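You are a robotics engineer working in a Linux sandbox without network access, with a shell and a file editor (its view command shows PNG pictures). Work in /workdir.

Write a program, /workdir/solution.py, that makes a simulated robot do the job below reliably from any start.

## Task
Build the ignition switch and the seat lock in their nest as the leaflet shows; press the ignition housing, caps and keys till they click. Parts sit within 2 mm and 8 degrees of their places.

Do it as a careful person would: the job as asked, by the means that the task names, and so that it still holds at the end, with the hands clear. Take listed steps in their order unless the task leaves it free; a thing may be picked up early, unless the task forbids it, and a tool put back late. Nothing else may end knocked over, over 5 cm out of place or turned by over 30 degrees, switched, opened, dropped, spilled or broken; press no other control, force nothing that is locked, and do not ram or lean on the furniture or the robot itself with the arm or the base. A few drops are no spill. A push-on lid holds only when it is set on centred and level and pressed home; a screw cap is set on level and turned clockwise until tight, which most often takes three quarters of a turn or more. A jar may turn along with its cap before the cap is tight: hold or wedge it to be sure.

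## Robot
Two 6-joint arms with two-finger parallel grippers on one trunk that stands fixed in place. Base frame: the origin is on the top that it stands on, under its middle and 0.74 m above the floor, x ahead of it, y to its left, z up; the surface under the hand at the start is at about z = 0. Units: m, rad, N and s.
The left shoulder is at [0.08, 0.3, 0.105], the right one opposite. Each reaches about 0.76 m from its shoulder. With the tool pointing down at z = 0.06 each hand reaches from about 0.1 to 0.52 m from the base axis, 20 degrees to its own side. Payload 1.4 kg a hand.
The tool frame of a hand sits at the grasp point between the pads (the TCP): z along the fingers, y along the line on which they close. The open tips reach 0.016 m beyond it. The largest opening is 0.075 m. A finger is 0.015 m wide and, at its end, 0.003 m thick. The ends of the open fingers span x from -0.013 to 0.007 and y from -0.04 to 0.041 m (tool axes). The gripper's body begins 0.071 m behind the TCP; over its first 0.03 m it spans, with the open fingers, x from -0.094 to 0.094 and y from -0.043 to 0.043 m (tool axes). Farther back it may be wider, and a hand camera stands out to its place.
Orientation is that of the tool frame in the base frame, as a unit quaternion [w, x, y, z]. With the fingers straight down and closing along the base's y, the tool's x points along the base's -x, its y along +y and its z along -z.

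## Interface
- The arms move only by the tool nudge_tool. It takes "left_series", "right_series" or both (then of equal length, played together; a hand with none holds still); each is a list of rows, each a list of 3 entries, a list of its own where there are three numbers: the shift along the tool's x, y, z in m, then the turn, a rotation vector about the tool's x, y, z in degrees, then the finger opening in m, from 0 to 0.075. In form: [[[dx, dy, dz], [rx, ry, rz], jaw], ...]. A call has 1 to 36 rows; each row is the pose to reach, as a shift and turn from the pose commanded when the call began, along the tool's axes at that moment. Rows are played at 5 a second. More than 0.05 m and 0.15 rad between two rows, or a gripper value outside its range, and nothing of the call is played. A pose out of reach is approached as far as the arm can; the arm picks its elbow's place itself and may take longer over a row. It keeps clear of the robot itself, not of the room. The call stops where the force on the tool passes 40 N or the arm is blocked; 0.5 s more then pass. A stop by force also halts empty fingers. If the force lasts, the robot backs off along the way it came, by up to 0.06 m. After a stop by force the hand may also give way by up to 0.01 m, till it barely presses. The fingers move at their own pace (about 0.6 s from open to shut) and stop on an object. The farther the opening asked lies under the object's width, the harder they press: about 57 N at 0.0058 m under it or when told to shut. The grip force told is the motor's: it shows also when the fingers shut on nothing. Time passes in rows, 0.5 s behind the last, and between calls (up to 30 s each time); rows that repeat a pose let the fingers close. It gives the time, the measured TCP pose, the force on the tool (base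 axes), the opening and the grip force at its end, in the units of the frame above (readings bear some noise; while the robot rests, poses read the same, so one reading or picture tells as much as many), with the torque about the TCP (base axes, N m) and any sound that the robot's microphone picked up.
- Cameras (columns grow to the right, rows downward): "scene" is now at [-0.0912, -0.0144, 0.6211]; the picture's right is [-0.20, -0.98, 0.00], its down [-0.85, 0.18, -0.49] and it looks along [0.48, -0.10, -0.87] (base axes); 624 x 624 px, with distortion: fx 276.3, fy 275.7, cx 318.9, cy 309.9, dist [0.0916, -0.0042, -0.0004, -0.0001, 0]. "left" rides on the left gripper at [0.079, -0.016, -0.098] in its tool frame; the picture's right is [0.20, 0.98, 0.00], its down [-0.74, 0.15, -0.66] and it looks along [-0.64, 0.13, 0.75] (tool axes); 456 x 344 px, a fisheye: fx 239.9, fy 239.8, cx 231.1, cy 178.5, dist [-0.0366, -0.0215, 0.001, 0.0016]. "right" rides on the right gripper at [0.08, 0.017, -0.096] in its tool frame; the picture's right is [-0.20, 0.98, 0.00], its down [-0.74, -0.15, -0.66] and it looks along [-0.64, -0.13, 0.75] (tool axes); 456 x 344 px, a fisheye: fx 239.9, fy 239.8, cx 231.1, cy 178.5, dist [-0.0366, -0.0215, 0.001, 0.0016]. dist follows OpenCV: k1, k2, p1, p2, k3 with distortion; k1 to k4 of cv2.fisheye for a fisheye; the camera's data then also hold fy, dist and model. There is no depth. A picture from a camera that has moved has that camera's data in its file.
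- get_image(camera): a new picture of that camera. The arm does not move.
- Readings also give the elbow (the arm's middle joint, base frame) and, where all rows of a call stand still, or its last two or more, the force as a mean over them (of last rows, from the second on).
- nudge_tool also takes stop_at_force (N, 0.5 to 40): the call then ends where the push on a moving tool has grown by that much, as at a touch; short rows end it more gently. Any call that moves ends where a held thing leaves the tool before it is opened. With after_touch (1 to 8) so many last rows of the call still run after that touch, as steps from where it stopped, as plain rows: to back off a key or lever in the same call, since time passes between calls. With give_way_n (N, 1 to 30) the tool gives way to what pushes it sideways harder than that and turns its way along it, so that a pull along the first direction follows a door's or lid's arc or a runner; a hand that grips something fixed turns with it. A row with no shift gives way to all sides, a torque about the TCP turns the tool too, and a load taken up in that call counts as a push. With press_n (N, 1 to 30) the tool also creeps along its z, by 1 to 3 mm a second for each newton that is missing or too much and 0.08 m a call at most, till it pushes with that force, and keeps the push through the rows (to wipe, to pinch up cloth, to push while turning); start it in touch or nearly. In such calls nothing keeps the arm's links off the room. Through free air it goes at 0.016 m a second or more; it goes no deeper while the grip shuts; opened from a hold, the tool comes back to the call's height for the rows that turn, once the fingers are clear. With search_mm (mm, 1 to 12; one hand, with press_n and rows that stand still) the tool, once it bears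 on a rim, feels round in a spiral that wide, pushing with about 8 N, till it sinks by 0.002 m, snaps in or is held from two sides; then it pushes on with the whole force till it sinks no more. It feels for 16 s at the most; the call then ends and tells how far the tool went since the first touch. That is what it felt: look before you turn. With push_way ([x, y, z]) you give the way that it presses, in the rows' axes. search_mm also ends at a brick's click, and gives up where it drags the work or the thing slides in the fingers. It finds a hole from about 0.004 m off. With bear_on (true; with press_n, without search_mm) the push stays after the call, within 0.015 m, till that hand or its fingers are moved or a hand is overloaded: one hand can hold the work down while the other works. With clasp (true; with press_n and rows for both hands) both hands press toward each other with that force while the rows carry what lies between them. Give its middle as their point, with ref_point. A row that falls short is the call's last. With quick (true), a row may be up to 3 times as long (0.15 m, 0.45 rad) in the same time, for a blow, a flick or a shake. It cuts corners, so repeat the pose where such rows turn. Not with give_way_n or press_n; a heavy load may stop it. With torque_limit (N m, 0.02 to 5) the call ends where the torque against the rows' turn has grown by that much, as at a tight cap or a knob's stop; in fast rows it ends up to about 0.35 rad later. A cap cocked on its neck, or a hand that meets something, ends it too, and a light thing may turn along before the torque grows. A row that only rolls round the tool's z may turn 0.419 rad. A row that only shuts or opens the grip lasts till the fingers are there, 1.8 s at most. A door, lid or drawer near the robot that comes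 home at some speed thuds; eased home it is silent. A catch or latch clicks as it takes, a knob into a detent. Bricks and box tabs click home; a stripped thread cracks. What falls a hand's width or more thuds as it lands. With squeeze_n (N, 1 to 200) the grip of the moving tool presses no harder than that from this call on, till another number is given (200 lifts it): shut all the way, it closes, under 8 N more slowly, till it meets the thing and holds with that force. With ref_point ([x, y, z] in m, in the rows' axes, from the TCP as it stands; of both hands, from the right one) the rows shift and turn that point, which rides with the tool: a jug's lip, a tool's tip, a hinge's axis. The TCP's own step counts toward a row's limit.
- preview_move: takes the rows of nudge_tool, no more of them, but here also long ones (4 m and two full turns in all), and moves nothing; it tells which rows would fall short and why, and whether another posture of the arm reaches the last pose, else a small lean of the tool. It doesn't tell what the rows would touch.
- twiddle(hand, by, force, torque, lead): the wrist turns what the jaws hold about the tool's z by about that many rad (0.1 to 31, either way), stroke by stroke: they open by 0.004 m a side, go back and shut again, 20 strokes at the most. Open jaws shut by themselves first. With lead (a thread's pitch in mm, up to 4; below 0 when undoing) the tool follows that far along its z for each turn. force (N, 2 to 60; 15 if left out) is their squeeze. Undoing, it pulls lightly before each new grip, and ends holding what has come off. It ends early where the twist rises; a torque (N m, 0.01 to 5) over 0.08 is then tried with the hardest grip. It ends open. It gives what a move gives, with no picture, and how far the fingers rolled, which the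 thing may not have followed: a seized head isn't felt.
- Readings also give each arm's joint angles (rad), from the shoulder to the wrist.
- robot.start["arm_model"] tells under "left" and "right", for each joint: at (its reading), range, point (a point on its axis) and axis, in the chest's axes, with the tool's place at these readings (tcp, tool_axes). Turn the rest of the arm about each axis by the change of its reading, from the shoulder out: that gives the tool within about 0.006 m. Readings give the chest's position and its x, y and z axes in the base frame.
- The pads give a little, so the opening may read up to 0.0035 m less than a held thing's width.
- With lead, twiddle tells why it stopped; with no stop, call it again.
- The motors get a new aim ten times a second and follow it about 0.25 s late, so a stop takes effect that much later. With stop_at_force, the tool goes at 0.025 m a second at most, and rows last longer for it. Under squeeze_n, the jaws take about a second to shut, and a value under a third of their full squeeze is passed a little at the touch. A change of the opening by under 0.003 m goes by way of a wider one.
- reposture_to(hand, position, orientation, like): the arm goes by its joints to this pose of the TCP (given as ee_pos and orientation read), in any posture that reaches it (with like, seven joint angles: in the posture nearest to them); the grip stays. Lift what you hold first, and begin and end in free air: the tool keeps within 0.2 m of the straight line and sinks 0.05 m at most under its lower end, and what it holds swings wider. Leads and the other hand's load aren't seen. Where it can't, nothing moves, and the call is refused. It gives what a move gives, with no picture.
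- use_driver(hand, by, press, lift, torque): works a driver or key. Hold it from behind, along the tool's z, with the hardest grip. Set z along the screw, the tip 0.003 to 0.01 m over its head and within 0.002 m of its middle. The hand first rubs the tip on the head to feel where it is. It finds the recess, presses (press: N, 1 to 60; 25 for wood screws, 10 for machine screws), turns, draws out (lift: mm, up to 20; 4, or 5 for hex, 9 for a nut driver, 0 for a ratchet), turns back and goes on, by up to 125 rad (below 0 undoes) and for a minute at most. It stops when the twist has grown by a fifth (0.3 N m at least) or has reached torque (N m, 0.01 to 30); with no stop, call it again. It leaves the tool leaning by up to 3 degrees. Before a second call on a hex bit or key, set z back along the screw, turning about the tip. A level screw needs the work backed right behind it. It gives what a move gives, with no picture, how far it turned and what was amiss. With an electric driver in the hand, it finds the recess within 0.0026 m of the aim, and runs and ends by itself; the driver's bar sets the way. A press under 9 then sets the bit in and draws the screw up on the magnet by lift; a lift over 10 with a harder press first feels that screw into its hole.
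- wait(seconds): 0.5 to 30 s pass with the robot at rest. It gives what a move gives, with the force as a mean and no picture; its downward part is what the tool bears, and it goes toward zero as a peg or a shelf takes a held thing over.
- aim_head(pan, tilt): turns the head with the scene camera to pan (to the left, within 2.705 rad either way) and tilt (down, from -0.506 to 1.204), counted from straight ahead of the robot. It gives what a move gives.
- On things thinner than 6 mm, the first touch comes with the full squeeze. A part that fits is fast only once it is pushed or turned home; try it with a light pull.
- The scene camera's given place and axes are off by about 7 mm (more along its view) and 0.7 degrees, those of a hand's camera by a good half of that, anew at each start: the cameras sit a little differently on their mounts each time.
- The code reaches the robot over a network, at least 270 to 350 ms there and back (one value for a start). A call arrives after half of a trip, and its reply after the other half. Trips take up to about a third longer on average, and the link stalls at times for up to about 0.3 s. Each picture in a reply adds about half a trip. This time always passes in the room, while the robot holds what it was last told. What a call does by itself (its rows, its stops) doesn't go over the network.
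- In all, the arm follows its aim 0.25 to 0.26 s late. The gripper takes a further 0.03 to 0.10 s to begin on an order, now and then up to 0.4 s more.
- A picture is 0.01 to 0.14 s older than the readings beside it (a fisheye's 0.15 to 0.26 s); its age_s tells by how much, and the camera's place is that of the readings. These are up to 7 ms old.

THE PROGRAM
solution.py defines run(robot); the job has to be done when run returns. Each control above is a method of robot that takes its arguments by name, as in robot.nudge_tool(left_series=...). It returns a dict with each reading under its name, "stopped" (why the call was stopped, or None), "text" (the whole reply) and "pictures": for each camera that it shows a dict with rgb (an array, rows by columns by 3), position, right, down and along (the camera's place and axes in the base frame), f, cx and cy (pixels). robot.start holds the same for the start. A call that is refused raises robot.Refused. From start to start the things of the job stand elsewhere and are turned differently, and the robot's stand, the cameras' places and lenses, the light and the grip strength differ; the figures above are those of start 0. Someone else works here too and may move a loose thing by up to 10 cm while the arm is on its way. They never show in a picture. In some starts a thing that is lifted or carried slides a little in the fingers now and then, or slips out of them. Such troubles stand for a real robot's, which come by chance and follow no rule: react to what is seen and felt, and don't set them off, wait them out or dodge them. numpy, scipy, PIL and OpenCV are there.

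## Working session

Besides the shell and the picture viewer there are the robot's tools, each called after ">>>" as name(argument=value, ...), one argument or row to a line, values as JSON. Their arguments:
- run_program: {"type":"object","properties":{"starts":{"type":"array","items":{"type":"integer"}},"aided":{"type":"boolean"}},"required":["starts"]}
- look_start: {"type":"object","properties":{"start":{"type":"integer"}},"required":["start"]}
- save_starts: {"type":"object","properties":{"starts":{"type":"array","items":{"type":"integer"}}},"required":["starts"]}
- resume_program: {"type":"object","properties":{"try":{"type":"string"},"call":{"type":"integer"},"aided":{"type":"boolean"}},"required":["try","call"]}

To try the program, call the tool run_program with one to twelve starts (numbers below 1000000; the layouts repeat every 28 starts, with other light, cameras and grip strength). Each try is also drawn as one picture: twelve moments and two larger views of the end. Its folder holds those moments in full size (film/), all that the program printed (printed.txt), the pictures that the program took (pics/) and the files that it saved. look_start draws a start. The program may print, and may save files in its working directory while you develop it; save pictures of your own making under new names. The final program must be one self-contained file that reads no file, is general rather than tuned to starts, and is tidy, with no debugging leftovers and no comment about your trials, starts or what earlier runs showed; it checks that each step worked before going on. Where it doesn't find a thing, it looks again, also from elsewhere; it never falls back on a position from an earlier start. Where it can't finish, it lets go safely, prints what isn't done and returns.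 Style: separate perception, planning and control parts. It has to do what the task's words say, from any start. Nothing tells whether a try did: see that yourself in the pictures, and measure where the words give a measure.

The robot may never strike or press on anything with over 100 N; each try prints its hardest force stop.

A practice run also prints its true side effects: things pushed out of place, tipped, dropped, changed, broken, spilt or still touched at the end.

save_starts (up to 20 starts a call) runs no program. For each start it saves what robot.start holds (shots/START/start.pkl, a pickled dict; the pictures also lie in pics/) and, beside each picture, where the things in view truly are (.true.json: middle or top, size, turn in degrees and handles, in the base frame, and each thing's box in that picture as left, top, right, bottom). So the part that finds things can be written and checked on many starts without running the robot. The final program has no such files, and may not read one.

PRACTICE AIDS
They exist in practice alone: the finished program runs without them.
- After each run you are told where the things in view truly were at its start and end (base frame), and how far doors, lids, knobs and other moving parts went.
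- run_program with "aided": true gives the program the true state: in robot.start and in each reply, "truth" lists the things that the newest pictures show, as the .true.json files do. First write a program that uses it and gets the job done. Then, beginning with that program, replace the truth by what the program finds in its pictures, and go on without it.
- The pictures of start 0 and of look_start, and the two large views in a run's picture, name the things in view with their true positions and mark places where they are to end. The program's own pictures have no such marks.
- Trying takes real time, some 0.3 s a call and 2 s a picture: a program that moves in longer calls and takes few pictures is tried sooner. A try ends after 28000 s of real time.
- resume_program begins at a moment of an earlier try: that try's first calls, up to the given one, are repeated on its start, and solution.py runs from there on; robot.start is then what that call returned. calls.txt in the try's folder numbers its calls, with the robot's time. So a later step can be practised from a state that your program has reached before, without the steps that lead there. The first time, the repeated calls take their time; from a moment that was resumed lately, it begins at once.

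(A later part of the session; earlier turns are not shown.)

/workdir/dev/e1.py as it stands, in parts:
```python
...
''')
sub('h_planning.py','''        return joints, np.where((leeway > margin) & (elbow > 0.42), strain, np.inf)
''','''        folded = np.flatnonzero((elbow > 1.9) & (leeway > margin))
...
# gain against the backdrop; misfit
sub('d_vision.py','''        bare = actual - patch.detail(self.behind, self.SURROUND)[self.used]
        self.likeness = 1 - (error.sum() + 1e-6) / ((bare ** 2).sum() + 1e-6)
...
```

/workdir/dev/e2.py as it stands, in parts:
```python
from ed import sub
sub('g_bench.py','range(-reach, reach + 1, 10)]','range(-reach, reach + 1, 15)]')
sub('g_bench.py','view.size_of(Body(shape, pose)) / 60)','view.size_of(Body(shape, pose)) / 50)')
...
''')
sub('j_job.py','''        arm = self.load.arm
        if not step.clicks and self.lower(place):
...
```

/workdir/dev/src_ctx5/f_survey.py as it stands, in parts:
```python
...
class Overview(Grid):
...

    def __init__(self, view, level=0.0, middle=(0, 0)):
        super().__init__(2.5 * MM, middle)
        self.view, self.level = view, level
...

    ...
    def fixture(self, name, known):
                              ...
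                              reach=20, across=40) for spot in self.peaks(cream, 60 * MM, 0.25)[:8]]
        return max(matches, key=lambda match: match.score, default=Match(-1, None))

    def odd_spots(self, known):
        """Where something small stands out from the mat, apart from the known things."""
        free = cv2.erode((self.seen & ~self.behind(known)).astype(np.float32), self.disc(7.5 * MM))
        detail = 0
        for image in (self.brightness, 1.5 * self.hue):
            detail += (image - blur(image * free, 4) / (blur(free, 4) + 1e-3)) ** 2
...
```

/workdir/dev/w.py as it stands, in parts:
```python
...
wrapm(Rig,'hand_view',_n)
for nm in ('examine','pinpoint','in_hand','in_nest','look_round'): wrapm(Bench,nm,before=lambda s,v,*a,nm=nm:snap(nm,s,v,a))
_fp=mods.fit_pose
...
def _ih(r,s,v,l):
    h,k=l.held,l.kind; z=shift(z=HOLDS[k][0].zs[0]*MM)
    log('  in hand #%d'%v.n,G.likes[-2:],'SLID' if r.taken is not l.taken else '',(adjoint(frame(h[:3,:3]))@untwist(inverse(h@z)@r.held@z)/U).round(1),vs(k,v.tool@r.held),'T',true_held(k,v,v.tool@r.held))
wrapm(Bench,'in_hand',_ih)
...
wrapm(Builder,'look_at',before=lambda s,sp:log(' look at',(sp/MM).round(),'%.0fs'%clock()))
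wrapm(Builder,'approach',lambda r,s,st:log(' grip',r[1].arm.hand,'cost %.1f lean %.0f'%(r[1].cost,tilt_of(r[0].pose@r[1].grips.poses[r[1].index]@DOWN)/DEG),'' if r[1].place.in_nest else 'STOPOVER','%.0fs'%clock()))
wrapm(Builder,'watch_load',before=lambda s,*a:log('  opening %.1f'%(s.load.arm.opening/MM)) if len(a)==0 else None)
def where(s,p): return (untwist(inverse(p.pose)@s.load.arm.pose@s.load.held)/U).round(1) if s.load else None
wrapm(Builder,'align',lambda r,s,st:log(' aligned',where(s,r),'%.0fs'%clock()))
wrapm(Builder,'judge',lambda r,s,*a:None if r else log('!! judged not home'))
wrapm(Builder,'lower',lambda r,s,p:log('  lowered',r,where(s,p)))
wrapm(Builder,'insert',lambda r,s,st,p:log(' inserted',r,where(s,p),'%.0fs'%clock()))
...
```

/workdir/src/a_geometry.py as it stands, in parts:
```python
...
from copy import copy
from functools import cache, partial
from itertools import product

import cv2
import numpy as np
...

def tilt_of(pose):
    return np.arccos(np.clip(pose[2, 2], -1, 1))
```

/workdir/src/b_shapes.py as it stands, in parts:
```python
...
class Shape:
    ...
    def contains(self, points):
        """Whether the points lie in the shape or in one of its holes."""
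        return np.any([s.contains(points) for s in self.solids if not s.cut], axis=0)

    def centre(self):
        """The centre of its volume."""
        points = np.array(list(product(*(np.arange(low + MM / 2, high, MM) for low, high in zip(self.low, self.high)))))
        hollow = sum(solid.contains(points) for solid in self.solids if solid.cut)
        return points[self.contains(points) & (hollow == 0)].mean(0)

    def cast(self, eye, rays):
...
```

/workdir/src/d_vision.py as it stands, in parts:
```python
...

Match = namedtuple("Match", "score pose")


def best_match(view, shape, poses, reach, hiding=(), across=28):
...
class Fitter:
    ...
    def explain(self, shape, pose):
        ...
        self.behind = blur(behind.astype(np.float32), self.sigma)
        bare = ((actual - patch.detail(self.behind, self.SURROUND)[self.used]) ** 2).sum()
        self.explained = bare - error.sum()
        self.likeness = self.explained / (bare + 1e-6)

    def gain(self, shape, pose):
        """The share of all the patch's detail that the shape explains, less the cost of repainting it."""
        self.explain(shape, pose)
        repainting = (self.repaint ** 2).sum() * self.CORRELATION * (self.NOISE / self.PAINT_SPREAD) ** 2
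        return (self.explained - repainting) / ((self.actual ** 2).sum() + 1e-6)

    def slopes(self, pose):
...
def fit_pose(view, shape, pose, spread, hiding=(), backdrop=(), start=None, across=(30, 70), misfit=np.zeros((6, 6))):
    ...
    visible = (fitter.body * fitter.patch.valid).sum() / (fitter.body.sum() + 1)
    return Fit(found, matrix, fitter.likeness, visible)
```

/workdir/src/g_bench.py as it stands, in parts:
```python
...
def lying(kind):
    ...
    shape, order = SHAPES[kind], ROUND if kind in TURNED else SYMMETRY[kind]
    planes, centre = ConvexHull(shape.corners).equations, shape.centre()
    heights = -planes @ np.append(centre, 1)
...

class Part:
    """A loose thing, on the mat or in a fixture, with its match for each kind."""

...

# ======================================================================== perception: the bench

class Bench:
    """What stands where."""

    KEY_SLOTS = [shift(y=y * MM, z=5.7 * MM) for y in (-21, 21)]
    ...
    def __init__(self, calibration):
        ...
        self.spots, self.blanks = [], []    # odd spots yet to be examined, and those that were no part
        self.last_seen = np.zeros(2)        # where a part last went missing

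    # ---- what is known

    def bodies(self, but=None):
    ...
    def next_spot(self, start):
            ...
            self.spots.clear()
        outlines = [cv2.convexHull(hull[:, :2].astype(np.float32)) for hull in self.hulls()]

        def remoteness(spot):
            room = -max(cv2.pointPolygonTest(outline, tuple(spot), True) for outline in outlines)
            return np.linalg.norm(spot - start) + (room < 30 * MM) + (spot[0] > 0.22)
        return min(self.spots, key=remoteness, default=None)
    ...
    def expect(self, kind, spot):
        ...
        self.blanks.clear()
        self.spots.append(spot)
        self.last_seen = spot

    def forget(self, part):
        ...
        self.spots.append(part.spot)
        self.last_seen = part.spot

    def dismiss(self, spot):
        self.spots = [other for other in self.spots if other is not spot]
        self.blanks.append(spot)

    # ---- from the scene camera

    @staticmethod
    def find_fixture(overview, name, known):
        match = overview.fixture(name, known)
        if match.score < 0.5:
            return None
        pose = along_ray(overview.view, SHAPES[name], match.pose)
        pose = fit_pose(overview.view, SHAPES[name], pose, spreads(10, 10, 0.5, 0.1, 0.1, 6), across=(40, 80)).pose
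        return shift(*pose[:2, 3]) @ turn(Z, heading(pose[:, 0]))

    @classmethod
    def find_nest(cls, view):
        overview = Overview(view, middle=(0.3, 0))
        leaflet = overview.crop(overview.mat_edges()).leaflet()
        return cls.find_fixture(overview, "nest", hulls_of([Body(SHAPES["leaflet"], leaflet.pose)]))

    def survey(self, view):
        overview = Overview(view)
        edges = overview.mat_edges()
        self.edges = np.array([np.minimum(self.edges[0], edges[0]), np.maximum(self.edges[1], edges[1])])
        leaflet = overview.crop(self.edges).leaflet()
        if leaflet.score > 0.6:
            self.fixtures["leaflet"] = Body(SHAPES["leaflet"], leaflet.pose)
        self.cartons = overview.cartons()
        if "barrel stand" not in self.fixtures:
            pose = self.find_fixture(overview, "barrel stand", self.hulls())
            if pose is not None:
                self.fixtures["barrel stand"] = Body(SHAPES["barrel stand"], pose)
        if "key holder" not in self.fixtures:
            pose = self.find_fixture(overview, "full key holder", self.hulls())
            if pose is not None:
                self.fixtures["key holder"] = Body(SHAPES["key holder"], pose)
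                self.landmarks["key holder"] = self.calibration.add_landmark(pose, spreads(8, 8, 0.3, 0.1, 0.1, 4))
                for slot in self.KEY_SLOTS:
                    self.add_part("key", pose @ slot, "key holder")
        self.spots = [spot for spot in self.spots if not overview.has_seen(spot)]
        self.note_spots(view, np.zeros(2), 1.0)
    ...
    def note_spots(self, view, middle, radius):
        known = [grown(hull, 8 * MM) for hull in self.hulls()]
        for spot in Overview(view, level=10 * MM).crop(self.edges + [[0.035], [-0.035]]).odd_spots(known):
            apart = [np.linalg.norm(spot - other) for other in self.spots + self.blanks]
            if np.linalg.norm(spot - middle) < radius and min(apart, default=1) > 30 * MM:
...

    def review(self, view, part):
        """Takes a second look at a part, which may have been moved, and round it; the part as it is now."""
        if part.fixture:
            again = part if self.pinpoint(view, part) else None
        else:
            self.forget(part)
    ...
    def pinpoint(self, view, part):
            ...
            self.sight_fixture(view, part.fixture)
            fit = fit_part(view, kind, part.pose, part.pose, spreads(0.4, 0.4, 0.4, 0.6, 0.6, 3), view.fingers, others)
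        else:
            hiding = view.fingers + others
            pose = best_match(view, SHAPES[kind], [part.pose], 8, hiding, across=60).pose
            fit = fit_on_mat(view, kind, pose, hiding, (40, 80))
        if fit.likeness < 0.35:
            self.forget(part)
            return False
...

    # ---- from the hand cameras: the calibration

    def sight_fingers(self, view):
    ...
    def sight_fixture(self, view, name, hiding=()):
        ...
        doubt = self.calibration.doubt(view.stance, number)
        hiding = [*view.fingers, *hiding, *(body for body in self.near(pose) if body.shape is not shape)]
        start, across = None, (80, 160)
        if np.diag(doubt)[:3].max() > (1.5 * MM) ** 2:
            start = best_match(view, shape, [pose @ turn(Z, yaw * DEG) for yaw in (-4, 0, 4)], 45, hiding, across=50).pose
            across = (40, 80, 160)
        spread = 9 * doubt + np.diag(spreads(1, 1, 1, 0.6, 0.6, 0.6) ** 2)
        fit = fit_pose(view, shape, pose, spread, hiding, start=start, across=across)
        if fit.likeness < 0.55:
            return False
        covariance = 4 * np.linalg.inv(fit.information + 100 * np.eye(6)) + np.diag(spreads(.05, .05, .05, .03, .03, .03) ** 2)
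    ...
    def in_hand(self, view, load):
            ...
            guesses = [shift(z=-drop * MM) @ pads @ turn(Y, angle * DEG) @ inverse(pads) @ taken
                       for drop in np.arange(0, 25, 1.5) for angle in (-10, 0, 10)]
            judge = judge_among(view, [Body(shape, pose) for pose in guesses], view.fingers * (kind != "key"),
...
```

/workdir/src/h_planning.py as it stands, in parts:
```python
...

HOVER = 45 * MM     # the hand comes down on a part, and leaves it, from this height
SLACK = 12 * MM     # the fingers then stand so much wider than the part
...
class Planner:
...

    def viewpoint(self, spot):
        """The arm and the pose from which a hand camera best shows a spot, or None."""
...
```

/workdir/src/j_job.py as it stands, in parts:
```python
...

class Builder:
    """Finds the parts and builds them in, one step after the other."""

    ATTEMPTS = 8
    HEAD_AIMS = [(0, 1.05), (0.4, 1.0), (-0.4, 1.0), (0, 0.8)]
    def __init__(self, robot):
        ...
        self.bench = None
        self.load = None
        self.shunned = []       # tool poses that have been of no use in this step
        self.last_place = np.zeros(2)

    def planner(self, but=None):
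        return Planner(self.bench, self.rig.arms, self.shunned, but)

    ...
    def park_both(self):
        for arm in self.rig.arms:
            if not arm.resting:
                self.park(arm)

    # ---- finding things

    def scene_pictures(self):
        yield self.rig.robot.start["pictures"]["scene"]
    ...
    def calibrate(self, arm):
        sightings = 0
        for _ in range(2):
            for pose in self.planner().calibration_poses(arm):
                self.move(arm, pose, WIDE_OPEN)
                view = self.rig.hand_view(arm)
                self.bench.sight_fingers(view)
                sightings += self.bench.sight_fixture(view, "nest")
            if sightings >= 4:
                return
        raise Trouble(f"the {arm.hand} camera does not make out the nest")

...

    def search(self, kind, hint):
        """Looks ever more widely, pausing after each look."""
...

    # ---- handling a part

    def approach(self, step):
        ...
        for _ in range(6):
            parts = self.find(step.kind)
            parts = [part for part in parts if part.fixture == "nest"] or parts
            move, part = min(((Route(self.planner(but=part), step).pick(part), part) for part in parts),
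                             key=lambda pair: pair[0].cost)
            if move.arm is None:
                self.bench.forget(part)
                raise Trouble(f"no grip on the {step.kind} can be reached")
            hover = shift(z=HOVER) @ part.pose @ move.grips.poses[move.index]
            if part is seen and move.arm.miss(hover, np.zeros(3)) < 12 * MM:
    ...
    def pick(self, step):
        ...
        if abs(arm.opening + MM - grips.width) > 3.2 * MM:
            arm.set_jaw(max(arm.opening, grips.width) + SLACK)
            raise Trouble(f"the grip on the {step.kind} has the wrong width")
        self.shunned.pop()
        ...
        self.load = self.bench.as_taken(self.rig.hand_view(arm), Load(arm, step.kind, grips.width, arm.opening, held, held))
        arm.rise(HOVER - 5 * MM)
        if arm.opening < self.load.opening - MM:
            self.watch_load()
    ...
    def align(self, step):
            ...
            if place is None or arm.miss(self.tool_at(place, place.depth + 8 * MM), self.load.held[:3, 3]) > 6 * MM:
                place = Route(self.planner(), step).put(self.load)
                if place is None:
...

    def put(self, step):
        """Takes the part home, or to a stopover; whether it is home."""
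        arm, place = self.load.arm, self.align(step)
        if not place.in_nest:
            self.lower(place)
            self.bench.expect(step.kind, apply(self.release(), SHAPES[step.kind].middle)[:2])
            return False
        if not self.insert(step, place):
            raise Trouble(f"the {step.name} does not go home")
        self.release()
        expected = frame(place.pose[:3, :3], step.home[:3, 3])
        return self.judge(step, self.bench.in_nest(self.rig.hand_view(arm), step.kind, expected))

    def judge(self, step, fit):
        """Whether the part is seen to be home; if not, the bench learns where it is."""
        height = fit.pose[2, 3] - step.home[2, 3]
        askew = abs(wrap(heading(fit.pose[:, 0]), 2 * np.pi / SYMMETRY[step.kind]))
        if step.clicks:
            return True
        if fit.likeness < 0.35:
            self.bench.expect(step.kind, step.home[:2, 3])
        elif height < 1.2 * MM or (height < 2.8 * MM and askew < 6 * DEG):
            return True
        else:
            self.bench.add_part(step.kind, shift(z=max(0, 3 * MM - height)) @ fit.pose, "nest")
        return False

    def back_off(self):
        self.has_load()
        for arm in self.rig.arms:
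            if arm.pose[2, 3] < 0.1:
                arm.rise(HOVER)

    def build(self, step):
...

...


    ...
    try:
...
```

```bash
cd /workdir/dev; cat > /tmp/e5.py <<'EOF'
from ed import sub
sub('b_shapes.py','''        """Whether the points lie in the shape or in one of its holes."""
        return np.any([s.contains(points) for s in self.solids if not s.cut], axis=0)
''','''        inside = np.array([solid.contains(points) for solid in self.solids])
        return inside[~self.cut].any(0) & ~inside[self.cut].any(0)
''')
sub('b_shapes.py','''    def centre(self):''','''    @cached_property
    def centre(self):''')
sub('b_shapes.py','''        hollow = sum(solid.contains(points) for solid in self.solids if solid.cut)
        return points[self.contains(points) & (hollow == 0)].mean(0)
''','''        return points[self.contains(points)].mean(0)
''')
sub('a_geometry.py','import cache, partial','import cache, cached_property, partial')
sub('g_bench.py','shape.centre()','shape.centre')
sub('d_vision.py','''    def gain(self, shape, pose):
        """The share of all the patch's detail that the shape explains, less the cost of repainting it."""
        self.explain(shape, pose)
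        repainting = (self.repaint ** 2).sum() * self.CORRELATION * (self.NOISE / self.PAINT_SPREAD) ** 2
        return (self.explained - repainting) / ((self.actual ** 2).sum() + 1e-6)
''','''    def credit(self, shape, pose):
        """How much detail the shape explains, less the cost of repainting it."""
        self.explain(shape, pose)
        return self.explained - (self.repaint ** 2).sum() * self.CORRELATION * (self.NOISE / self.PAINT_SPREAD) ** 2

    def gain(self, shape, pose):
        """The credit as a share of all the patch's detail."""
        return self.credit(shape, pose) / ((self.actual ** 2).sum() + 1e-6)
''')
sub('g_bench.py','''class Part:
''','''# ======================================================================== perception: a part fallen among other things

def strangeness(view, points, bodies):
    """For each point of a grid, how unlike the bodies the view is there; not a number where it is hidden."""
    patch = Patch(view, points.reshape(-1, 3), 0, 1.0, view.fingers)
    scene, near = Fitter(patch, bodies), np.ones((5, 5))
    expected = scene.far_tones.copy()
    for face in np.unique(scene.far_face):
        area = scene.far_face == face
        if (area * patch.valid).sum() > 400:
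            expected[area] = np.median(patch.tones[area * patch.valid > 0], axis=0)
    excess = patch.tones - np.clip(patch.tones, cv2.erode(expected, near), cv2.dilate(expected, near))
    strange = blur(np.minimum(np.linalg.norm(excess, axis=2), 0.25) * patch.valid, 4) / (blur(patch.valid, 4) + 1e-3)
    pixels = view.pixels(points) - patch.low
    shown = sample(patch.valid, pixels) > 0.5
    shown &= sample(scene.far_depth, pixels) > np.linalg.norm(points - view.eye, axis=2)
    return np.where(shown, sample(strange, pixels), np.nan)


def strange_points(views, low, high, bodies):
    """The few points in a box that look strangest in several views."""
    axes = [np.arange(a, b, 3 * MM) for a, b in zip(low, high)]
    points = np.stack(np.meshgrid(*axes), -1).reshape(len(axes[0]), -1, 3)
    seen = np.array([strangeness(view, points, bodies) for view in views])
    count = np.isfinite(seen).sum(0)
    score = np.exp(np.nansum(np.log(seen + 0.005), axis=0) / np.maximum(count, 1)) * (count > 1) * np.sqrt(count)
    for _ in range(3):
        point = points.reshape(-1, 3)[score.argmax()]
        score[np.linalg.norm(points - point, axis=2) < 15 * MM] = 0
        yield point


def fit_jointly(fitters, shape, pose, rounds):
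    """The nearest pose that suits all the fitters, and their credit for it."""
    damping = np.linalg.inv(covariance_about(shift(*shape.centre), spreads(3, 3, 3, 10, 10, 10), np.eye(4)))
    for _ in range(rounds):
        matrix, vector = damping, 0
        for fitter in fitters:
            fitter.explain(shape, pose)
            more, pull = fitter.normal_equations(fitter.slopes(pose))
            matrix, vector = matrix + more, vector + pull
        pose = pose @ twist(np.linalg.solve(matrix, vector))
    return Match(sum(fitter.credit(shape, pose) for fitter in fitters), pose)


def has_room(shape, pose, bodies):
    """Whether the shape, a little shrunk, keeps out of the table and the bodies."""
    core = apply(pose, shape.corners + 2.5 * MM * unit(shape.centre - shape.corners))
    return core[:, 2].min() > 0 and not any(body.shape.contains(apply(inverse(body.pose), core)).any() for body in bodies)


def refine_starts(views, kind, starts, bodies):
    """The best match that any of the starting poses leads to, and its likeness."""
    shape = SHAPES[kind]
    corners = np.vstack([apply(pose, shape.corners) for pose in starts])
    matches = [Match(0, pose) for pose in starts]
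    for step, rounds, keep in ((2.0, 3, 12), (1.3, 4, 4), (0.8, 6, 1)):
        fitters = [Fitter(Patch(view, corners, 5 * step, step, view.fingers), bodies) for view in views]
        matches = [fit_jointly(fitters, shape, match.pose, rounds) for match in matches]
        matches = [max((fit_jointly(fitters, shape, match.pose @ roll, 0) for roll in rolls_of(kind)), key=score_of)
                   for match in sorted(matches, key=score_of)[-3 * keep:]]
        matches = sorted(matches, key=lambda match: match.score * has_room(shape, match.pose, bodies))[-keep:]
    best = fit_jointly(fitters, shape, matches[0].pose, 3)
    return best, sum(fitter.explained for fitter in fitters) / sum(fitter.bare for fitter in fitters)


def tumbled(kind, point):
    """Poses in all attitudes round a point."""
    return [frame(origin=point) @ turn(Z, k * 2 * np.pi / count) @ turn(Y, tilt * DEG) @ roll @ shift(*-SHAPES[kind].centre)
            for tilt, count in ((0, 1), (45, 6), (90, 10), (135, 6), (180, 1))
            for k in range(count) for roll in rolls_of(kind)[::2]]


# ======================================================================== perception: the bench

class Part:
''')
sub('g_bench.py','''

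# ======================================================================== perception: the bench

class Bench:''','''

class Bench:''')
sub('d_vision.py','''Match = namedtuple("Match", "score pose")
''','''Match = namedtuple("Match", "score pose")
score_of = attrgetter("score")
''')
sub('a_geometry.py','from itertools import product\n','from itertools import product\nfrom operator import attrgetter\n')
sub('f_survey.py','key=lambda match: match.score,','key=score_of,')
sub('d_vision.py','''        bare = ((actual - patch.detail(self.behind, self.SURROUND)[self.used]) ** 2).sum()
        self.explained = bare - error.sum()
        self.likeness = self.explained / (bare + 1e-6)
''','''        self.bare = ((actual - patch.detail(self.behind, self.SURROUND)[self.used]) ** 2).sum() + 1e-6
        self.explained = self.bare - error.sum()
''')
sub('d_vision.py','return Fit(found, matrix, fitter.likeness, visible)','return Fit(found, matrix, fitter.explained / fitter.bare, visible)')
# bench
sub('g_bench.py','''        self.last_seen = np.zeros(2)        # where a part last went missing
''','''        self.last_seen = np.zeros(2)        # where a part last went missing
        self.grid = Grid(Overview.CELL)
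        self.swept = np.zeros(self.grid.size, np.uint8)     # how well each cell was searched: 1 from afar, 2 closely
''')
sub('f_survey.py','''    def __init__(self, view, level=0.0, middle=(0, 0)):
        super().__init__(2.5 * MM, middle)''','''    CELL = 2.5 * MM

    def __init__(self, view, level=0.0, middle=(0, 0)):
        super().__init__(self.CELL, middle)''')
sub('f_survey.py','''    def odd_spots(self, known):
        """Where something small stands out from the mat, apart from the known things."""
        free = cv2.erode((self.seen & ~self.behind(known)).astype(np.float32), self.disc(7.5 * MM))
        detail = 0
''','''    def open_ground(self, known):
        return cv2.erode((self.seen & ~self.behind(known)).astype(np.float32), self.disc(7.5 * MM))

    def odd_spots(self, free):
        """Where something small stands out from the mat, within the free cells."""
        detail = 0
''')
sub('g_bench.py','''        known = [grown(hull, 8 * MM) for hull in self.hulls()]
        for spot in Overview(view, level=10 * MM).crop(self.edges + [[0.035], [-0.035]]).odd_spots(known):
''','''        overview = Overview(view, level=10 * MM).crop(self.edges + [[0.03], [-0.03]])
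        free = overview.open_ground([grown(hull, 8 * MM) for hull in self.hulls()])
        searched = (free > 0) & (np.linalg.norm(overview.points[..., :2] - middle, axis=2) < radius)
        self.swept[searched] = np.maximum(self.swept[searched], 2 if view.fingers else 1)
        for spot in overview.odd_spots(free):
''')
sub('g_bench.py','''    def dismiss(self, spot):
        self.spots = [other for other in self.spots if other is not spot]
        self.blanks.append(spot)
''','''    def dismiss(self, spot):
        self.spots = [other for other in self.spots if other is not spot]
        self.blanks.append(spot)

    def start_afresh(self):
        """Keeps only what is sure."""
        self.parts = [part for part in self.assigned() if part.score > self.SURE_SCORE]
        self.blanks.clear()
        self.swept[:] = 0

    def unswept_spot(self, start, level):
        """The nearest spot on the mat that has not been searched to this level, or None; it then counts as searched."""
        grid, left = self.grid, np.zeros_like(self.swept)
        grid.fill(left, np.array(list(product(*(self.edges + [[0.04], [-0.04]]).T))), 1)
        for hull in [grown(hull, 12 * MM) for hull in self.hulls()] + mounting(self.calibration):
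            grid.fill(left, hull, 0)
        room = cv2.distanceTransform(left * (self.swept < level), cv2.DIST_L2, 5) * grid.cell
        spots, rooms = grid.place(np.argwhere(room > 12 * MM)), room[room > 12 * MM]
        if not len(spots):
            return None
        spot = spots[np.argmin(np.linalg.norm(spots - start, axis=1) - 3 * np.minimum(rooms, 0.06))]
        grid.fill(self.swept, grown([(*spot, 0)], 35 * MM), 2)
        return spot

    def fixtures_near(self, spot, reach):
        """The names of the fixtures within reach of a spot, the nearest first."""
        gaps = {name: flat_gap(apply(self.fixtures[name].pose, self.fixtures[name].shape.corners), spot)
                for name in self.landmarks}
        return sorted((name for name in gaps if gaps[name] < reach), key=gaps.get)
''')
sub('g_bench.py','''        outlines = [cv2.convexHull(hull[:, :2].astype(np.float32)) for hull in self.hulls()]

        def remoteness(spot):
            room = -max(cv2.pointPolygonTest(outline, tuple(spot), True) for outline in outlines)
''','''        hulls = self.hulls()

        def remoteness(spot):
            room = min(flat_gap(hull, spot) for hull in hulls)
''')
sub('a_geometry.py','''def tilt_of(pose):''','''def flat_gap(points, spot):
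    """How far a spot lies outside the points' outline, as seen from above."""
    return -cv2.pointPolygonTest(cv2.convexHull(points[:, :2].astype(np.float32)), tuple(spot), True)


def tilt_of(pose):''')
sub('g_bench.py','''        if "barrel stand" not in self.fixtures:
            pose = self.find_fixture(overview, "barrel stand", self.hulls())
            if pose is not None:
                self.fixtures["barrel stand"] = Body(SHAPES["barrel stand"], pose)
        if "key holder" not in self.fixtures:
            pose = self.find_fixture(overview, "full key holder", self.hulls())
            if pose is not None:
                self.fixtures["key holder"] = Body(SHAPES["key holder"], pose)
                self.landmarks["key holder"] = self.calibration.add_landmark(pose, spreads(8, 8, 0.3, 0.1, 0.1, 4))
                for slot in self.KEY_SLOTS:
                    self.add_part("key", pose @ slot, "key holder")
''','''        for name, looks, slots in (("barrel stand", "barrel stand", []), ("key holder", "full key holder", self.KEY_SLOTS)):
            pose = None if name in self.fixtures else self.find_fixture(overview, looks, self.hulls())
            if pose is not None:
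                self.fixtures[name] = Body(SHAPES[name], pose)
                self.landmarks[name] = self.calibration.add_landmark(pose, spreads(8, 8, 0.3, 0.1, 0.1, 4))
                for slot in slots:
                    self.add_part("key", pose @ slot, name)
''')
sub('g_bench.py','''        if part.fixture:
            again = part if self.pinpoint(view, part) else None
''','''        if part.fixture or self.is_grazing(view, part):
            again = part if self.pinpoint(view, part) else None
''')
sub('g_bench.py','''    def review(self, view, part):''','''    @staticmethod
    def is_grazing(view, part):
        """Whether the view is too flat to tell how far away a part rests."""
        return unit(view.eye - part.pose[:3, 3])[2] < 0.6

    def review(self, view, part):''')
sub('g_bench.py','''            fit = fit_part(view, kind, part.pose, part.pose, spreads(0.4, 0.4, 0.4, 0.6, 0.6, 3), view.fingers, others)
        else:
            hiding = view.fingers + others
            pose = best_match(view, SHAPES[kind], [part.pose], 8, hiding, across=60).pose
            fit = fit_on_mat(view, kind, pose, hiding, (40, 80))
        if fit.likeness < 0.35:
''','''            fit = fit_part(view, kind, part.pose, part.pose, spreads(0.6, 0.6, 0.6, 1, 1, 3), view.fingers, others)
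        else:
            hiding = view.fingers + others
            pose = best_match(view, SHAPES[kind], [part.pose], 8, hiding, across=60).pose
            if self.is_grazing(view, part):
                fit = fit_part(view, kind, pose, pose @ shift(*SHAPES[kind].middle), spreads(1.5, 1.5, 1.5, 2, 2, 3), hiding)
            else:
                fit = fit_on_mat(view, kind, pose, hiding, (40, 80))
        if fit.likeness < (0.2 if kind == "silver cap" else 0.4):
''')
sub('g_bench.py','''    # ---- from the hand cameras: the calibration
''','''    def locate(self, views, kind, name, likely):
        """Looks for a part on a fixture or beside it, first of all in the likely poses; whether it is there."""
        shape, pose = self.fixtures[name]
        corners, bodies = apply(pose, shape.corners), self.near(pose)
        views = [self.calibration.place(view) for view in views]
        low, high = corners.min(0) + np.array([-30, -30, 3]) * MM, corners.max(0) + np.array([30, 30, 50]) * MM
        groups = [tumbled(kind, point) for point in strange_points(views, low, high, bodies)] + [likely]
        found = [refine_starts(views, kind, starts, bodies) for starts in groups if starts]
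        found = [match for match, likeness in found if likeness > 0.45 and has_room(SHAPES[kind], match.pose, bodies)]
        if found:
            self.add_part(kind, max(found, key=score_of).pose, name)
        return bool(found)

    # ---- from the hand cameras: the calibration
''')
sub('g_bench.py','''        hiding = [*view.fingers, *hiding, *(body for body in self.near(pose) if body.shape is not shape)]
        start, across = None, (80, 160)
        if np.diag(doubt)[:3].max() > (1.5 * MM) ** 2:
            start = best_match(view, shape, [pose @ turn(Z, yaw * DEG) for yaw in (-4, 0, 4)], 45, hiding, across=50).pose
            across = (40, 80, 160)
        spread = 9 * doubt + np.diag(spreads(1, 1, 1, 0.6, 0.6, 0.6) ** 2)
        fit = fit_pose(view, shape, pose, spread, hiding, start=start, across=across)
        if fit.likeness < 0.55:
''','''        hiding = [*view.fingers, *hiding]
        others = [body for body in self.near(pose) if body.shape is not shape]
        start, across = pose, (80, 160)
        if np.diag(doubt)[:3].max() > (1.5 * MM) ** 2:
            poses = [pose @ turn(Z, yaw * DEG) for yaw in (-4, 0, 4)]
            start, across = best_match(view, shape, poses, 45, hiding + others, across=50).pose, (40, 80, 160)
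        hiding += [Body(body.shape, start @ inverse(pose) @ body.pose) for body in others]
        spread = 9 * doubt + np.diag(spreads(1, 1, 1, 0.6, 0.6, 0.6) ** 2)
        fit = fit_pose(view, shape, pose, spread, hiding, start=start, across=across)
        if fit.likeness < 0.48:
''')
sub('g_bench.py','for drop in np.arange(0, 25, 1.5) for','for drop in np.arange(-6, 25, 1.5) for')
# planner
sub('h_planning.py','''    def viewpoint(self, spot):''','''    def poses_round(self, spot):
        """An arm, and poses high over a spot from which its camera sees it from several sides."""
        options = []
        for arm in self.arms:
            outward = shift(*spot) @ turn(Z, heading(spot - arm.foot[:2]))
            poses = [self.first_possible(arm, [outward @ turn(Y, -lean * DEG) @ downward(Z * 0.11, side * angle * DEG, 0)
                                               for angle in (100, 80, 60) for lean in (-8, 0, 10, 20, 30, 40)])
                     for side in (-1, 0, 1)]
            options.append((arm, [pose for pose in poses if pose is not None]))
        return max(options, key=lambda option: len(option[1]) - 0.5 * option[0].resting)

    def viewpoint(self, spot):''')
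EOF
python /tmp/e5.py; sed -i 's/f\.likeness$/f.explained\/f.bare/' snaps.py; python -c "from y import *"; grep -n 'likeness' snaps.py; export OMP_NUM_THREADS=1; python r1.py pinpoint '015*' c
```

```text
contact block     n 29 notok 0 like min 0.72 med 0.90 rms [ 2.3  2.8  0.9 90.9  0.1] max [  6.5   6.8   1.2 180.    0.4] t 0.6
ignition housing  n 11 notok 0 like min 0.66 med 0.74 rms [2.  2.4 0.5 0.5 0.1] max [3.7 4.7 0.8 0.8 0.1] t 0.5
seat housing      n 17 notok 0 like min 0.57 med 0.73 rms [2.2 1.1 0.3 0.8 0.1] max [6.  3.6 0.8 1.6 0.1] t 0.9
barrel            n 19 notok 0 like min 0.80 med 0.89 rms [1.1 1.  0.4 2.7 0.5] max [2.4 2.4 0.7 8.  1.2] t 0.5
black cap         n  8 notok 0 like min 0.73 med 0.77 rms [1.3 1.2 0.5 0.  0.2] max [3.2 2.8 1.2 0.  0.5] t 0.2
silver cap        n 10 notok 0 like min 0.40 med 0.60 rms [1.2 1.1 0.3 0.  0.1] max [2.5 2.3 0.7 0.  0.2] t 0.2
key               n 25 notok 0 like min 0.76 med 0.86 rms [1.  1.6 0.2 0.2 0.1] max [2.3 2.6 0.4 0.5 0.2] t 0.7
```

```bash
cd /workdir/dev; cat > /tmp/e6.py <<'EOF'
from ed import sub
s=open('../src/j_job.py').read()
i=s.index('    def search(self, kind, hint):'); j=s.index('    # ---- handling a part')
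s=s[:i]+'''    def search_fixtures(self, step):
        """Looks from several sides at the fixtures on which the part may have fallen."""
        while self.bench.suspects:
            name = self.bench.suspects[0]
            arm, poses = self.planner().poses_round(self.bench.fixtures[name].pose[:2, 3])
            views = []
            for pose in poses:
                self.move(arm, pose, WIDE_OPEN)
                views.append(self.rig.hand_view(arm))
                self.bench.sight_fixture(views[-1], name)
            self.bench.locate(views, step.kind, name, ways_in(step) if name == "nest" else [])

    def search(self, step):
        """Looks ever more widely, pausing after each look."""
        yield
        hint = self.bench.last_seen
        self.look_at(hint)
        yield
        for level in (1, 2, 2):
            self.park_both()
            self.bench.start_afresh()
            if level > 1:
                self.bench.dropped.add(step.kind)
            self.bench.survey(self.rig.scene_view(self.rig.picture("scene")))
            yield
            if level > 1:
                self.bench.suspects = self.bench.fixtures_near(hint, np.inf)
                yield
            while (spot := self.bench.unswept_spot(hint, level)) is not None:
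                self.look_at(spot)
                yield

    def find(self, step):
        """The known parts for a step, once all odd spots are examined."""
        for _ in self.search(step):
            self.search_fixtures(step)
            while (spot := self.bench.next_spot(self.last_place)) is not None:
                self.look_at(spot)
            parts = self.bench.parts_of(step.kind)
            if parts:
                return [part for part in parts if part.fixture == "nest"] or parts
        raise Lost(f"no {step.kind} is to be seen")

'''+s[j:]
i=s.index('    def put(self, step):')
s=s[:i]+'''    def put(self, step):
        """Takes the part home, or to a stopover; whether it is home."""
        arm, place = self.load.arm, self.align(step)
        if not place.in_nest:
            self.lower(place)
            self.bench.expect(step.kind, apply(self.release(), SHAPES[step.kind].middle)[:2])
            return False
        if not self.insert(step, place):
            self.tries_left -= 1
            raise Trouble(f"the {step.name} does not go home")
        self.release()
        if step.clicks:
            return True
        fit = self.bench.in_nest(self.rig.hand_view(arm), step.kind, frame(place.pose[:3, :3], step.home[:3, 3]))
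        if fit.likeness < 0.35:
            self.bench.expect(step.kind, step.home[:2, 3])
            return False
        self.bench.add_part(step.kind, fit.pose, "nest")
        return self.take_stock(step)

    def take_stock(self, step):
        """Whether a part is seen to sit in its home; it is then no longer loose."""
        for part in self.bench.parts:
            if part.fixture == "nest" and is_home(step, part.pose):
                self.bench.parts.remove(part)
                return True
        return False

    # ---- the steps

    def attempt(self, step):
        """Takes the part one stage further; whether it is home."""
        if not self.has_load():
            self.find(step)
            if self.take_stock(step):
                return True
            self.pick(step)
        return self.put(step)

    def back_off(self):
        self.has_load()
        for arm in self.rig.arms:
            if arm.pose[2, 3] < 0.1:
                insist(partial(arm.rise, HOVER))

    def build(self, step):
        self.shunned.clear()
        for _ in range(self.ATTEMPTS):
            try:
                if self.attempt(step):
                    self.bench.add_built(step.kind, step.home)
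                    return
            except Lost:
                raise
            except Trouble as trouble:
                print(f"{step.name}: {trouble}; trying again")
                self.back_off()
        raise Trouble(f"the {step.name} could not be built in")

    def withdraw(self, step):
        """Sets down what is still held, and takes the hands clear."""
        self.tries_left = 0
        insist(lambda: self.has_load() and self.put(step))
        if self.bench:
            insist(self.park_both)


def insist(action):
    """Tries an action up to three times; whether it went through."""
    for _ in range(3):
        try:
            action()
            return True
        except Trouble as trouble:
            print(f"{trouble}; trying again")
    return False


def run(robot):
    builder, done = Builder(robot), 0
    try:
        builder.prepare()
        for done, step in enumerate(STEPS):
            builder.build(step)
    except Trouble as trouble:
        print(f"Stopped: {trouble}.  Not done: {', '.join(step.name for step in STEPS[done:])}.")
    builder.withdraw(STEPS[done])
'''
open('../src/j_job.py','w').write(s)
sub('j_job.py','''class Builder:
''','''class Lost(Trouble):
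    """A part is nowhere to be seen."""


class Builder:
''')
sub('j_job.py','ATTEMPTS = 8','ATTEMPTS = 16')
sub('j_job.py','''        self.load = None
        self.shunned''','''        self.load = None
        self.tries_left = 0     # how often the load may still be offered to the nest before it is taken anew
        self.shunned''')
sub('j_job.py','self.shunned, but)','self.shunned, but, caution=0.3 if self.load else 1.0)')
sub('j_job.py','''        for arm in self.rig.arms:
            self.park(arm)
        self.bench.survey(self.rig.scene_view(self.rig.picture("scene")))
        for arm in self.rig.arms:
            self.calibrate(arm)
''','''        for arm in self.rig.arms:
            insist(partial(self.park, arm))
        self.bench.survey(self.rig.scene_view(self.rig.picture("scene")))
        for arm in self.rig.arms:
            if not insist(partial(self.calibrate, arm)):
                raise Trouble(f"the {arm.hand} arm could not be calibrated")
''')
sub('j_job.py','''        sightings = 0
        for _ in range(2):
            for pose in self.planner().calibration_poses(arm):
                self.move(arm, pose, WIDE_OPEN)
                view = self.rig.hand_view(arm)
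                self.bench.sight_fingers(view)
                sightings += self.bench.sight_fixture(view, "nest")
            if sightings >= 4:
                return
        raise Trouble''','''        sightings = 0
        for _ in range(2):
            for pose in self.planner().calibration_poses(arm):
                self.move(arm, pose, WIDE_OPEN)
                view = self.rig.hand_view(arm)
                self.bench.sight_fingers(view)
                sightings += self.bench.sight_fixture(view, "nest")
            if sightings >= 4:
                return
        raise Trouble''')
sub('j_job.py','''            parts = self.find(step.kind)
            parts = [part for part in parts if part.fixture == "nest"] or parts
            move, part = min(((Route(self.planner(but=part), step).pick(part), part) for part in parts),
                             key=lambda pair: pair[0].cost)
            if move.arm is None:
                self.bench.forget(part)
''','''            move, part = min(((Route(self.planner(but=part), step).pick(part), part) for part in self.find(step)),
                             key=lambda pair: pair[0].cost)
            if move.arm is None:
                self.bench.forget(part)
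''')
sub('j_job.py','''            arm.set_jaw(max(arm.opening, grips.width) + SLACK)
''','''            self.bench.forget(part)
            arm.set_jaw(max(arm.opening, grips.width) + SLACK)
''')
sub('j_job.py','''        arm.rise(HOVER - 5 * MM)
''','''        self.tries_left = 2
        arm.rise(HOVER - 5 * MM)
''')
sub('j_job.py','.put(self.load)','.put(self.load, self.tries_left > 0)')
sub('h_planning.py','''HOVER = 45 * MM ''','''

def ways_in(step):
    """Poses of a part on its way down into its home."""
    return [shift(z=height) @ step.home @ roll for height in np.arange(0, step.depth, 4 * MM) for roll in rolls_of(step.kind)]


def is_home(step, pose):
    """Whether a part that does not click is home at this pose."""
    height = pose[2, 3] - step.home[2, 3]
    askew = abs(wrap(heading(pose[:, 0]), 2 * np.pi / SYMMETRY[step.kind]))
    centred = flat_distance(pose, step.home) < 3 * MM and tilt_of(pose) < 6 * DEG
    return centred and not step.clicks and height < (2.8 if askew < 6 * DEG else 1.2) * MM


HOVER = 45 * MM ''')
sub('h_planning.py',''']



def ways_in''',''']


def ways_in''')
sub('g_bench.py','''        self.last_seen = np.zeros(2)        # where a part last went missing
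''','''        self.last_seen = np.zeros(2)        # where a part last went missing
        self.suspects = []                  # the fixtures on which it may lie
''')
sub('g_bench.py','''        self.spots.append(spot)
        self.last_seen = spot
''','''        self.spots.append(spot)
        self.last_seen, self.suspects = spot, self.fixtures_near(spot, 30 * MM)
''')
sub('g_bench.py','''        self.last_seen = part.spot
''','''        self.last_seen = part.spot
        if part.fixture:
            self.suspects = [part.fixture]
''')
sub('g_bench.py','''first of all in the likely poses; whether it is there."""
        shape, pose = self.fixtures[name]
''','''in the likely poses and wherever things look strange."""
        self.suspects.remove(name)
        shape, pose = self.fixtures[name]
''')
sub('g_bench.py','''            self.add_part(kind, max(found, key=score_of).pose, name)
        return bool(found)
''','''            self.add_part(kind, max(found, key=score_of).pose, name)
            self.suspects.clear()
''')
sub('g_bench.py','''        groups = [tumbled''','''        if len(views) < 2:
            return
        groups = [tumbled''')
EOF
python /tmp/e6.py; python - <<'EOF'
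import re
s=open('w.py').read()
s=s.replace("""wrapm(Builder,'judge',lambda r,s,*a:None if r else log('!! judged not home'))
""","""_rs=mods.refine_starts
def rs(views,kind,starts,bodies):
    t0=time.process_time(); r=_rs(views,kind,starts,bodies); log('   candidate %.1f like %.2f room %d'%(r[0].score,r[1],has_room(SHAPES[kind],r[0].pose,bodies)),(apply(r[0].pose,SHAPES[kind].middle)/MM).round(),vs(kind,r[0].pose),'%.0fs'%(time.process_time()-t0)); return r
mods.refine_starts=rs
def _loc(s,views,*a):
    log('  locate',a[1],[v.n for v in views])
    if G.snap: G.snap.write(pickle.dumps(('locate',s,meta(views[0]),[[meta(v) for v in views],*a],G.robot.truth,G.nest))); G.snap.flush()
wrapm(Bench,'locate',before=_loc)
wrapm(Bench,'as_taken',lambda r,s,v,l:log('  taken #%d open %.1f'%(v.n,l.opening/MM),G.likes[-1],(untwist(inverse(l.held)@r.held)/U).round(1),vs(l.kind,v.tool@r.held)))
""")
s=s.replace("'in_nest','look_round')","'in_nest','look_round','as_taken')")
s=s.replace("""wrapm(Builder,'watch_load',before=lambda s,*a:log('  opening %.1f'%(s.load.arm.opening/MM)) if len(a)==0 else None)
""","")
s=s.replace("log('  in hand #%d'%v.n,G.likes[-2:],'SLID' if","log('  in hand #%d'%v.n,G.likes[-1],'SLID open %.1f'%(r.opening/MM) if")
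s=s.replace("tilt_of(r[0].pose@r[1].grips.poses[r[1].index]@DOWN)/DEG),","lean_of(r[0].pose@r[1].grips.poses[r[1].index])/DEG),'> %.0f'%(lean_of(r[1].place.pose@r[1].grips.poses[r[1].index])/DEG),")
s+='''
# ---- drop experiments: the jaws are opened by the test rig, to try the recovery
G.plan={}; G.rng=np.random.default_rng(0)
_align=Builder.align
def align(s,st):
    how=G.plan.get(st.name)
    if not how: return _align(s,st)
    how=how.pop(0); arm=s.load.arm; rng=G.rng
    if how=='mat':
        spots=s.planner().free_spots(); here=arm.pose; spot=spots[np.argmin(np.linalg.norm(spots-here[:2,3]*.7,axis=1))]
        goal=frame(here[:3,:3],(*spot,.085))@turn(Y,rng.uniform(35,55)*DEG*rng.choice([-1,1]))
        if not np.isfinite(s.planner().strain(arm,goal[None],.05)[1][0]): goal=frame(here[:3,:3],(*spot,.085))@turn(X,45*DEG)
        s.move(arm,goal)
    else:
        place=Route(s.planner(),st).put(s.load,True)
        if not place.in_nest: G.plan[st.name].insert(0,how); return _align(s,st)
        off={'home':1.5,'near':6,'off':22}[how]*MM; a=rng.uniform(0,7)
        s.move(arm,shift(off*np.cos(a),off*np.sin(a),(how=='off')*.015)@s.tool_at(place,place.depth+14*MM))
    arm.set_jaw(s.load.width+8*MM); arm.rise(.02); arm.set_jaw(0); log('DROP',how,vs(st.kind,arm.pose@s.load.held))
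    raise Trouble('dropped on purpose')
Builder.align=align
'''
open('w.py','w').write(s)
EOF
python -c "import w"; cat > ../solution.py <<'EOF'
import sys; sys.path.insert(0,'/workdir/dev')
import w, numpy as np
def run(robot):
    seed=int(abs(robot.start['left_ee_pos'][2])*1e4+abs(robot.start['right_ee_pos'][2])*1e7); w.G.rng=rng=np.random.default_rng(seed)
    w.G.plan={st.name:[str(rng.choice(['mat','mat','home','near','off']))] for st in w.STEPS}
    w.run(robot)
EOF
```

```text
(no output)
```

>>> run_program(
  starts=[20,21],
  aided=true,
)

```text
start 20: the program ran to its end; ended at 1530 s after 358 calls; force stops 1, the hardest at 42 N; side effects: none; picture: runs/017_start20/film.png
truly, at the start (base frame, m): contact block middle [0.434, 0.081, 0.01], turned -146.0 degrees; seat lock housing middle [0.286, 0.115, 0.015], turned -78.0 degrees; greased barrel middle [0.401, -0.095, 0.017], turned 180.0 degrees; greased barrel middle [0.19, -0.046, 0.017], turned -47.0 degrees; ignition housing middle [0.193, 0.203, 0.015], turned -111.0 degrees; black face cap middle [0.369, -0.205, 0.008], turned -16.0 degrees; silver face cap middle [0.208, -0.098, 0.008], turned -45.0 degrees; scooter key middle [0.333, -0.281, 0.031], turned -90.0 degrees; scooter key middle [0.333, -0.323, 0.031], turned -90.0 degrees; leaflet middle [0.572, -0.184, 0.133], turned -86.0 degrees; stock carton middle [0.65, 0.43, 0.045], turned -84.0 degrees; stock carton middle [0.66, -0.52, 0.045], turned -94.0 degrees
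truly, at the end (base frame, m): contact block middle [0.312, -0.011, 0.022], turned -84.0 degrees; seat lock housing middle [0.286, 0.115, 0.015], turned -78.0 degrees; greased barrel middle [0.401, -0.095, 0.017], turned 180.0 degrees; greased barrel middle [0.19, -0.046, 0.017], turned -47.0 degrees; ignition housing middle [0.193, 0.203, 0.015], turned -111.0 degrees; black face cap middle [0.249, -0.371, 0.008], turned 156.0 degrees; silver face cap middle [0.208, -0.098, 0.008], turned -45.0 degrees; scooter key middle [0.333, -0.281, 0.031], turned -90.0 degrees; scooter key middle [0.333, -0.323, 0.031], turned -87.0 degrees; stock carton middle [0.65, 0.43, 0.045], turned -84.0 degrees

start 21: the program ran to its end; ended at 2350 s after 609 calls; force stops 0; side effects: none; picture: runs/017_start21/film.png
truly, at the start (base frame, m): contact block middle [0.459, 0.298, 0.01], turned -102.0 degrees; seat lock housing middle [0.228, -0.179, 0.015], turned 178.0 degrees; greased barrel middle [0.529, 0.143, 0.017], turned 173.0 degrees; greased barrel middle [0.239, 0.211, 0.017], turned 71.0 degrees; ignition housing middle [0.11, 0.118, 0.015], turned 105.0 degrees; black face cap middle [0.42, 0.046, 0.008], turned -72.0 degrees; silver face cap middle [0.276, 0.083, 0.008], turned -94.0 degrees; scooter key middle [0.333, -0.281, 0.031], turned -90.0 degrees; scooter key middle [0.333, -0.323, 0.031], turned -90.0 degrees; leaflet middle [0.578, -0.101, 0.133], turned -87.0 degrees; stock carton middle [0.65, 0.43, 0.045], turned -84.0 degrees; stock carton middle [0.66, -0.52, 0.045], turned -94.0 degrees
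truly, at the end (base frame, m): contact block middle [0.293, -0.02, 0.016], turned -89.0 degrees; seat lock housing middle [0.276, -0.092, 0.027], turned -90.0 degrees; greased barrel middle [0.529, 0.143, 0.017], turned 173.0 degrees; greased barrel middle [0.239, 0.211, 0.017], turned 71.0 degrees; ignition housing middle [0.298, -0.02, 0.035], turned 90.0 degrees; black face cap middle [0.42, 0.046, 0.008], turned -72.0 degrees; silver face cap middle [0.276, 0.083, 0.008], turned -94.0 degrees; scooter key middle [0.333, -0.281, 0.031], turned -90.0 degrees; scooter key middle [0.333, -0.323, 0.031], turned -90.0 degrees; stock carton middle [0.65, 0.43, 0.045], turned -84.0 degrees
```

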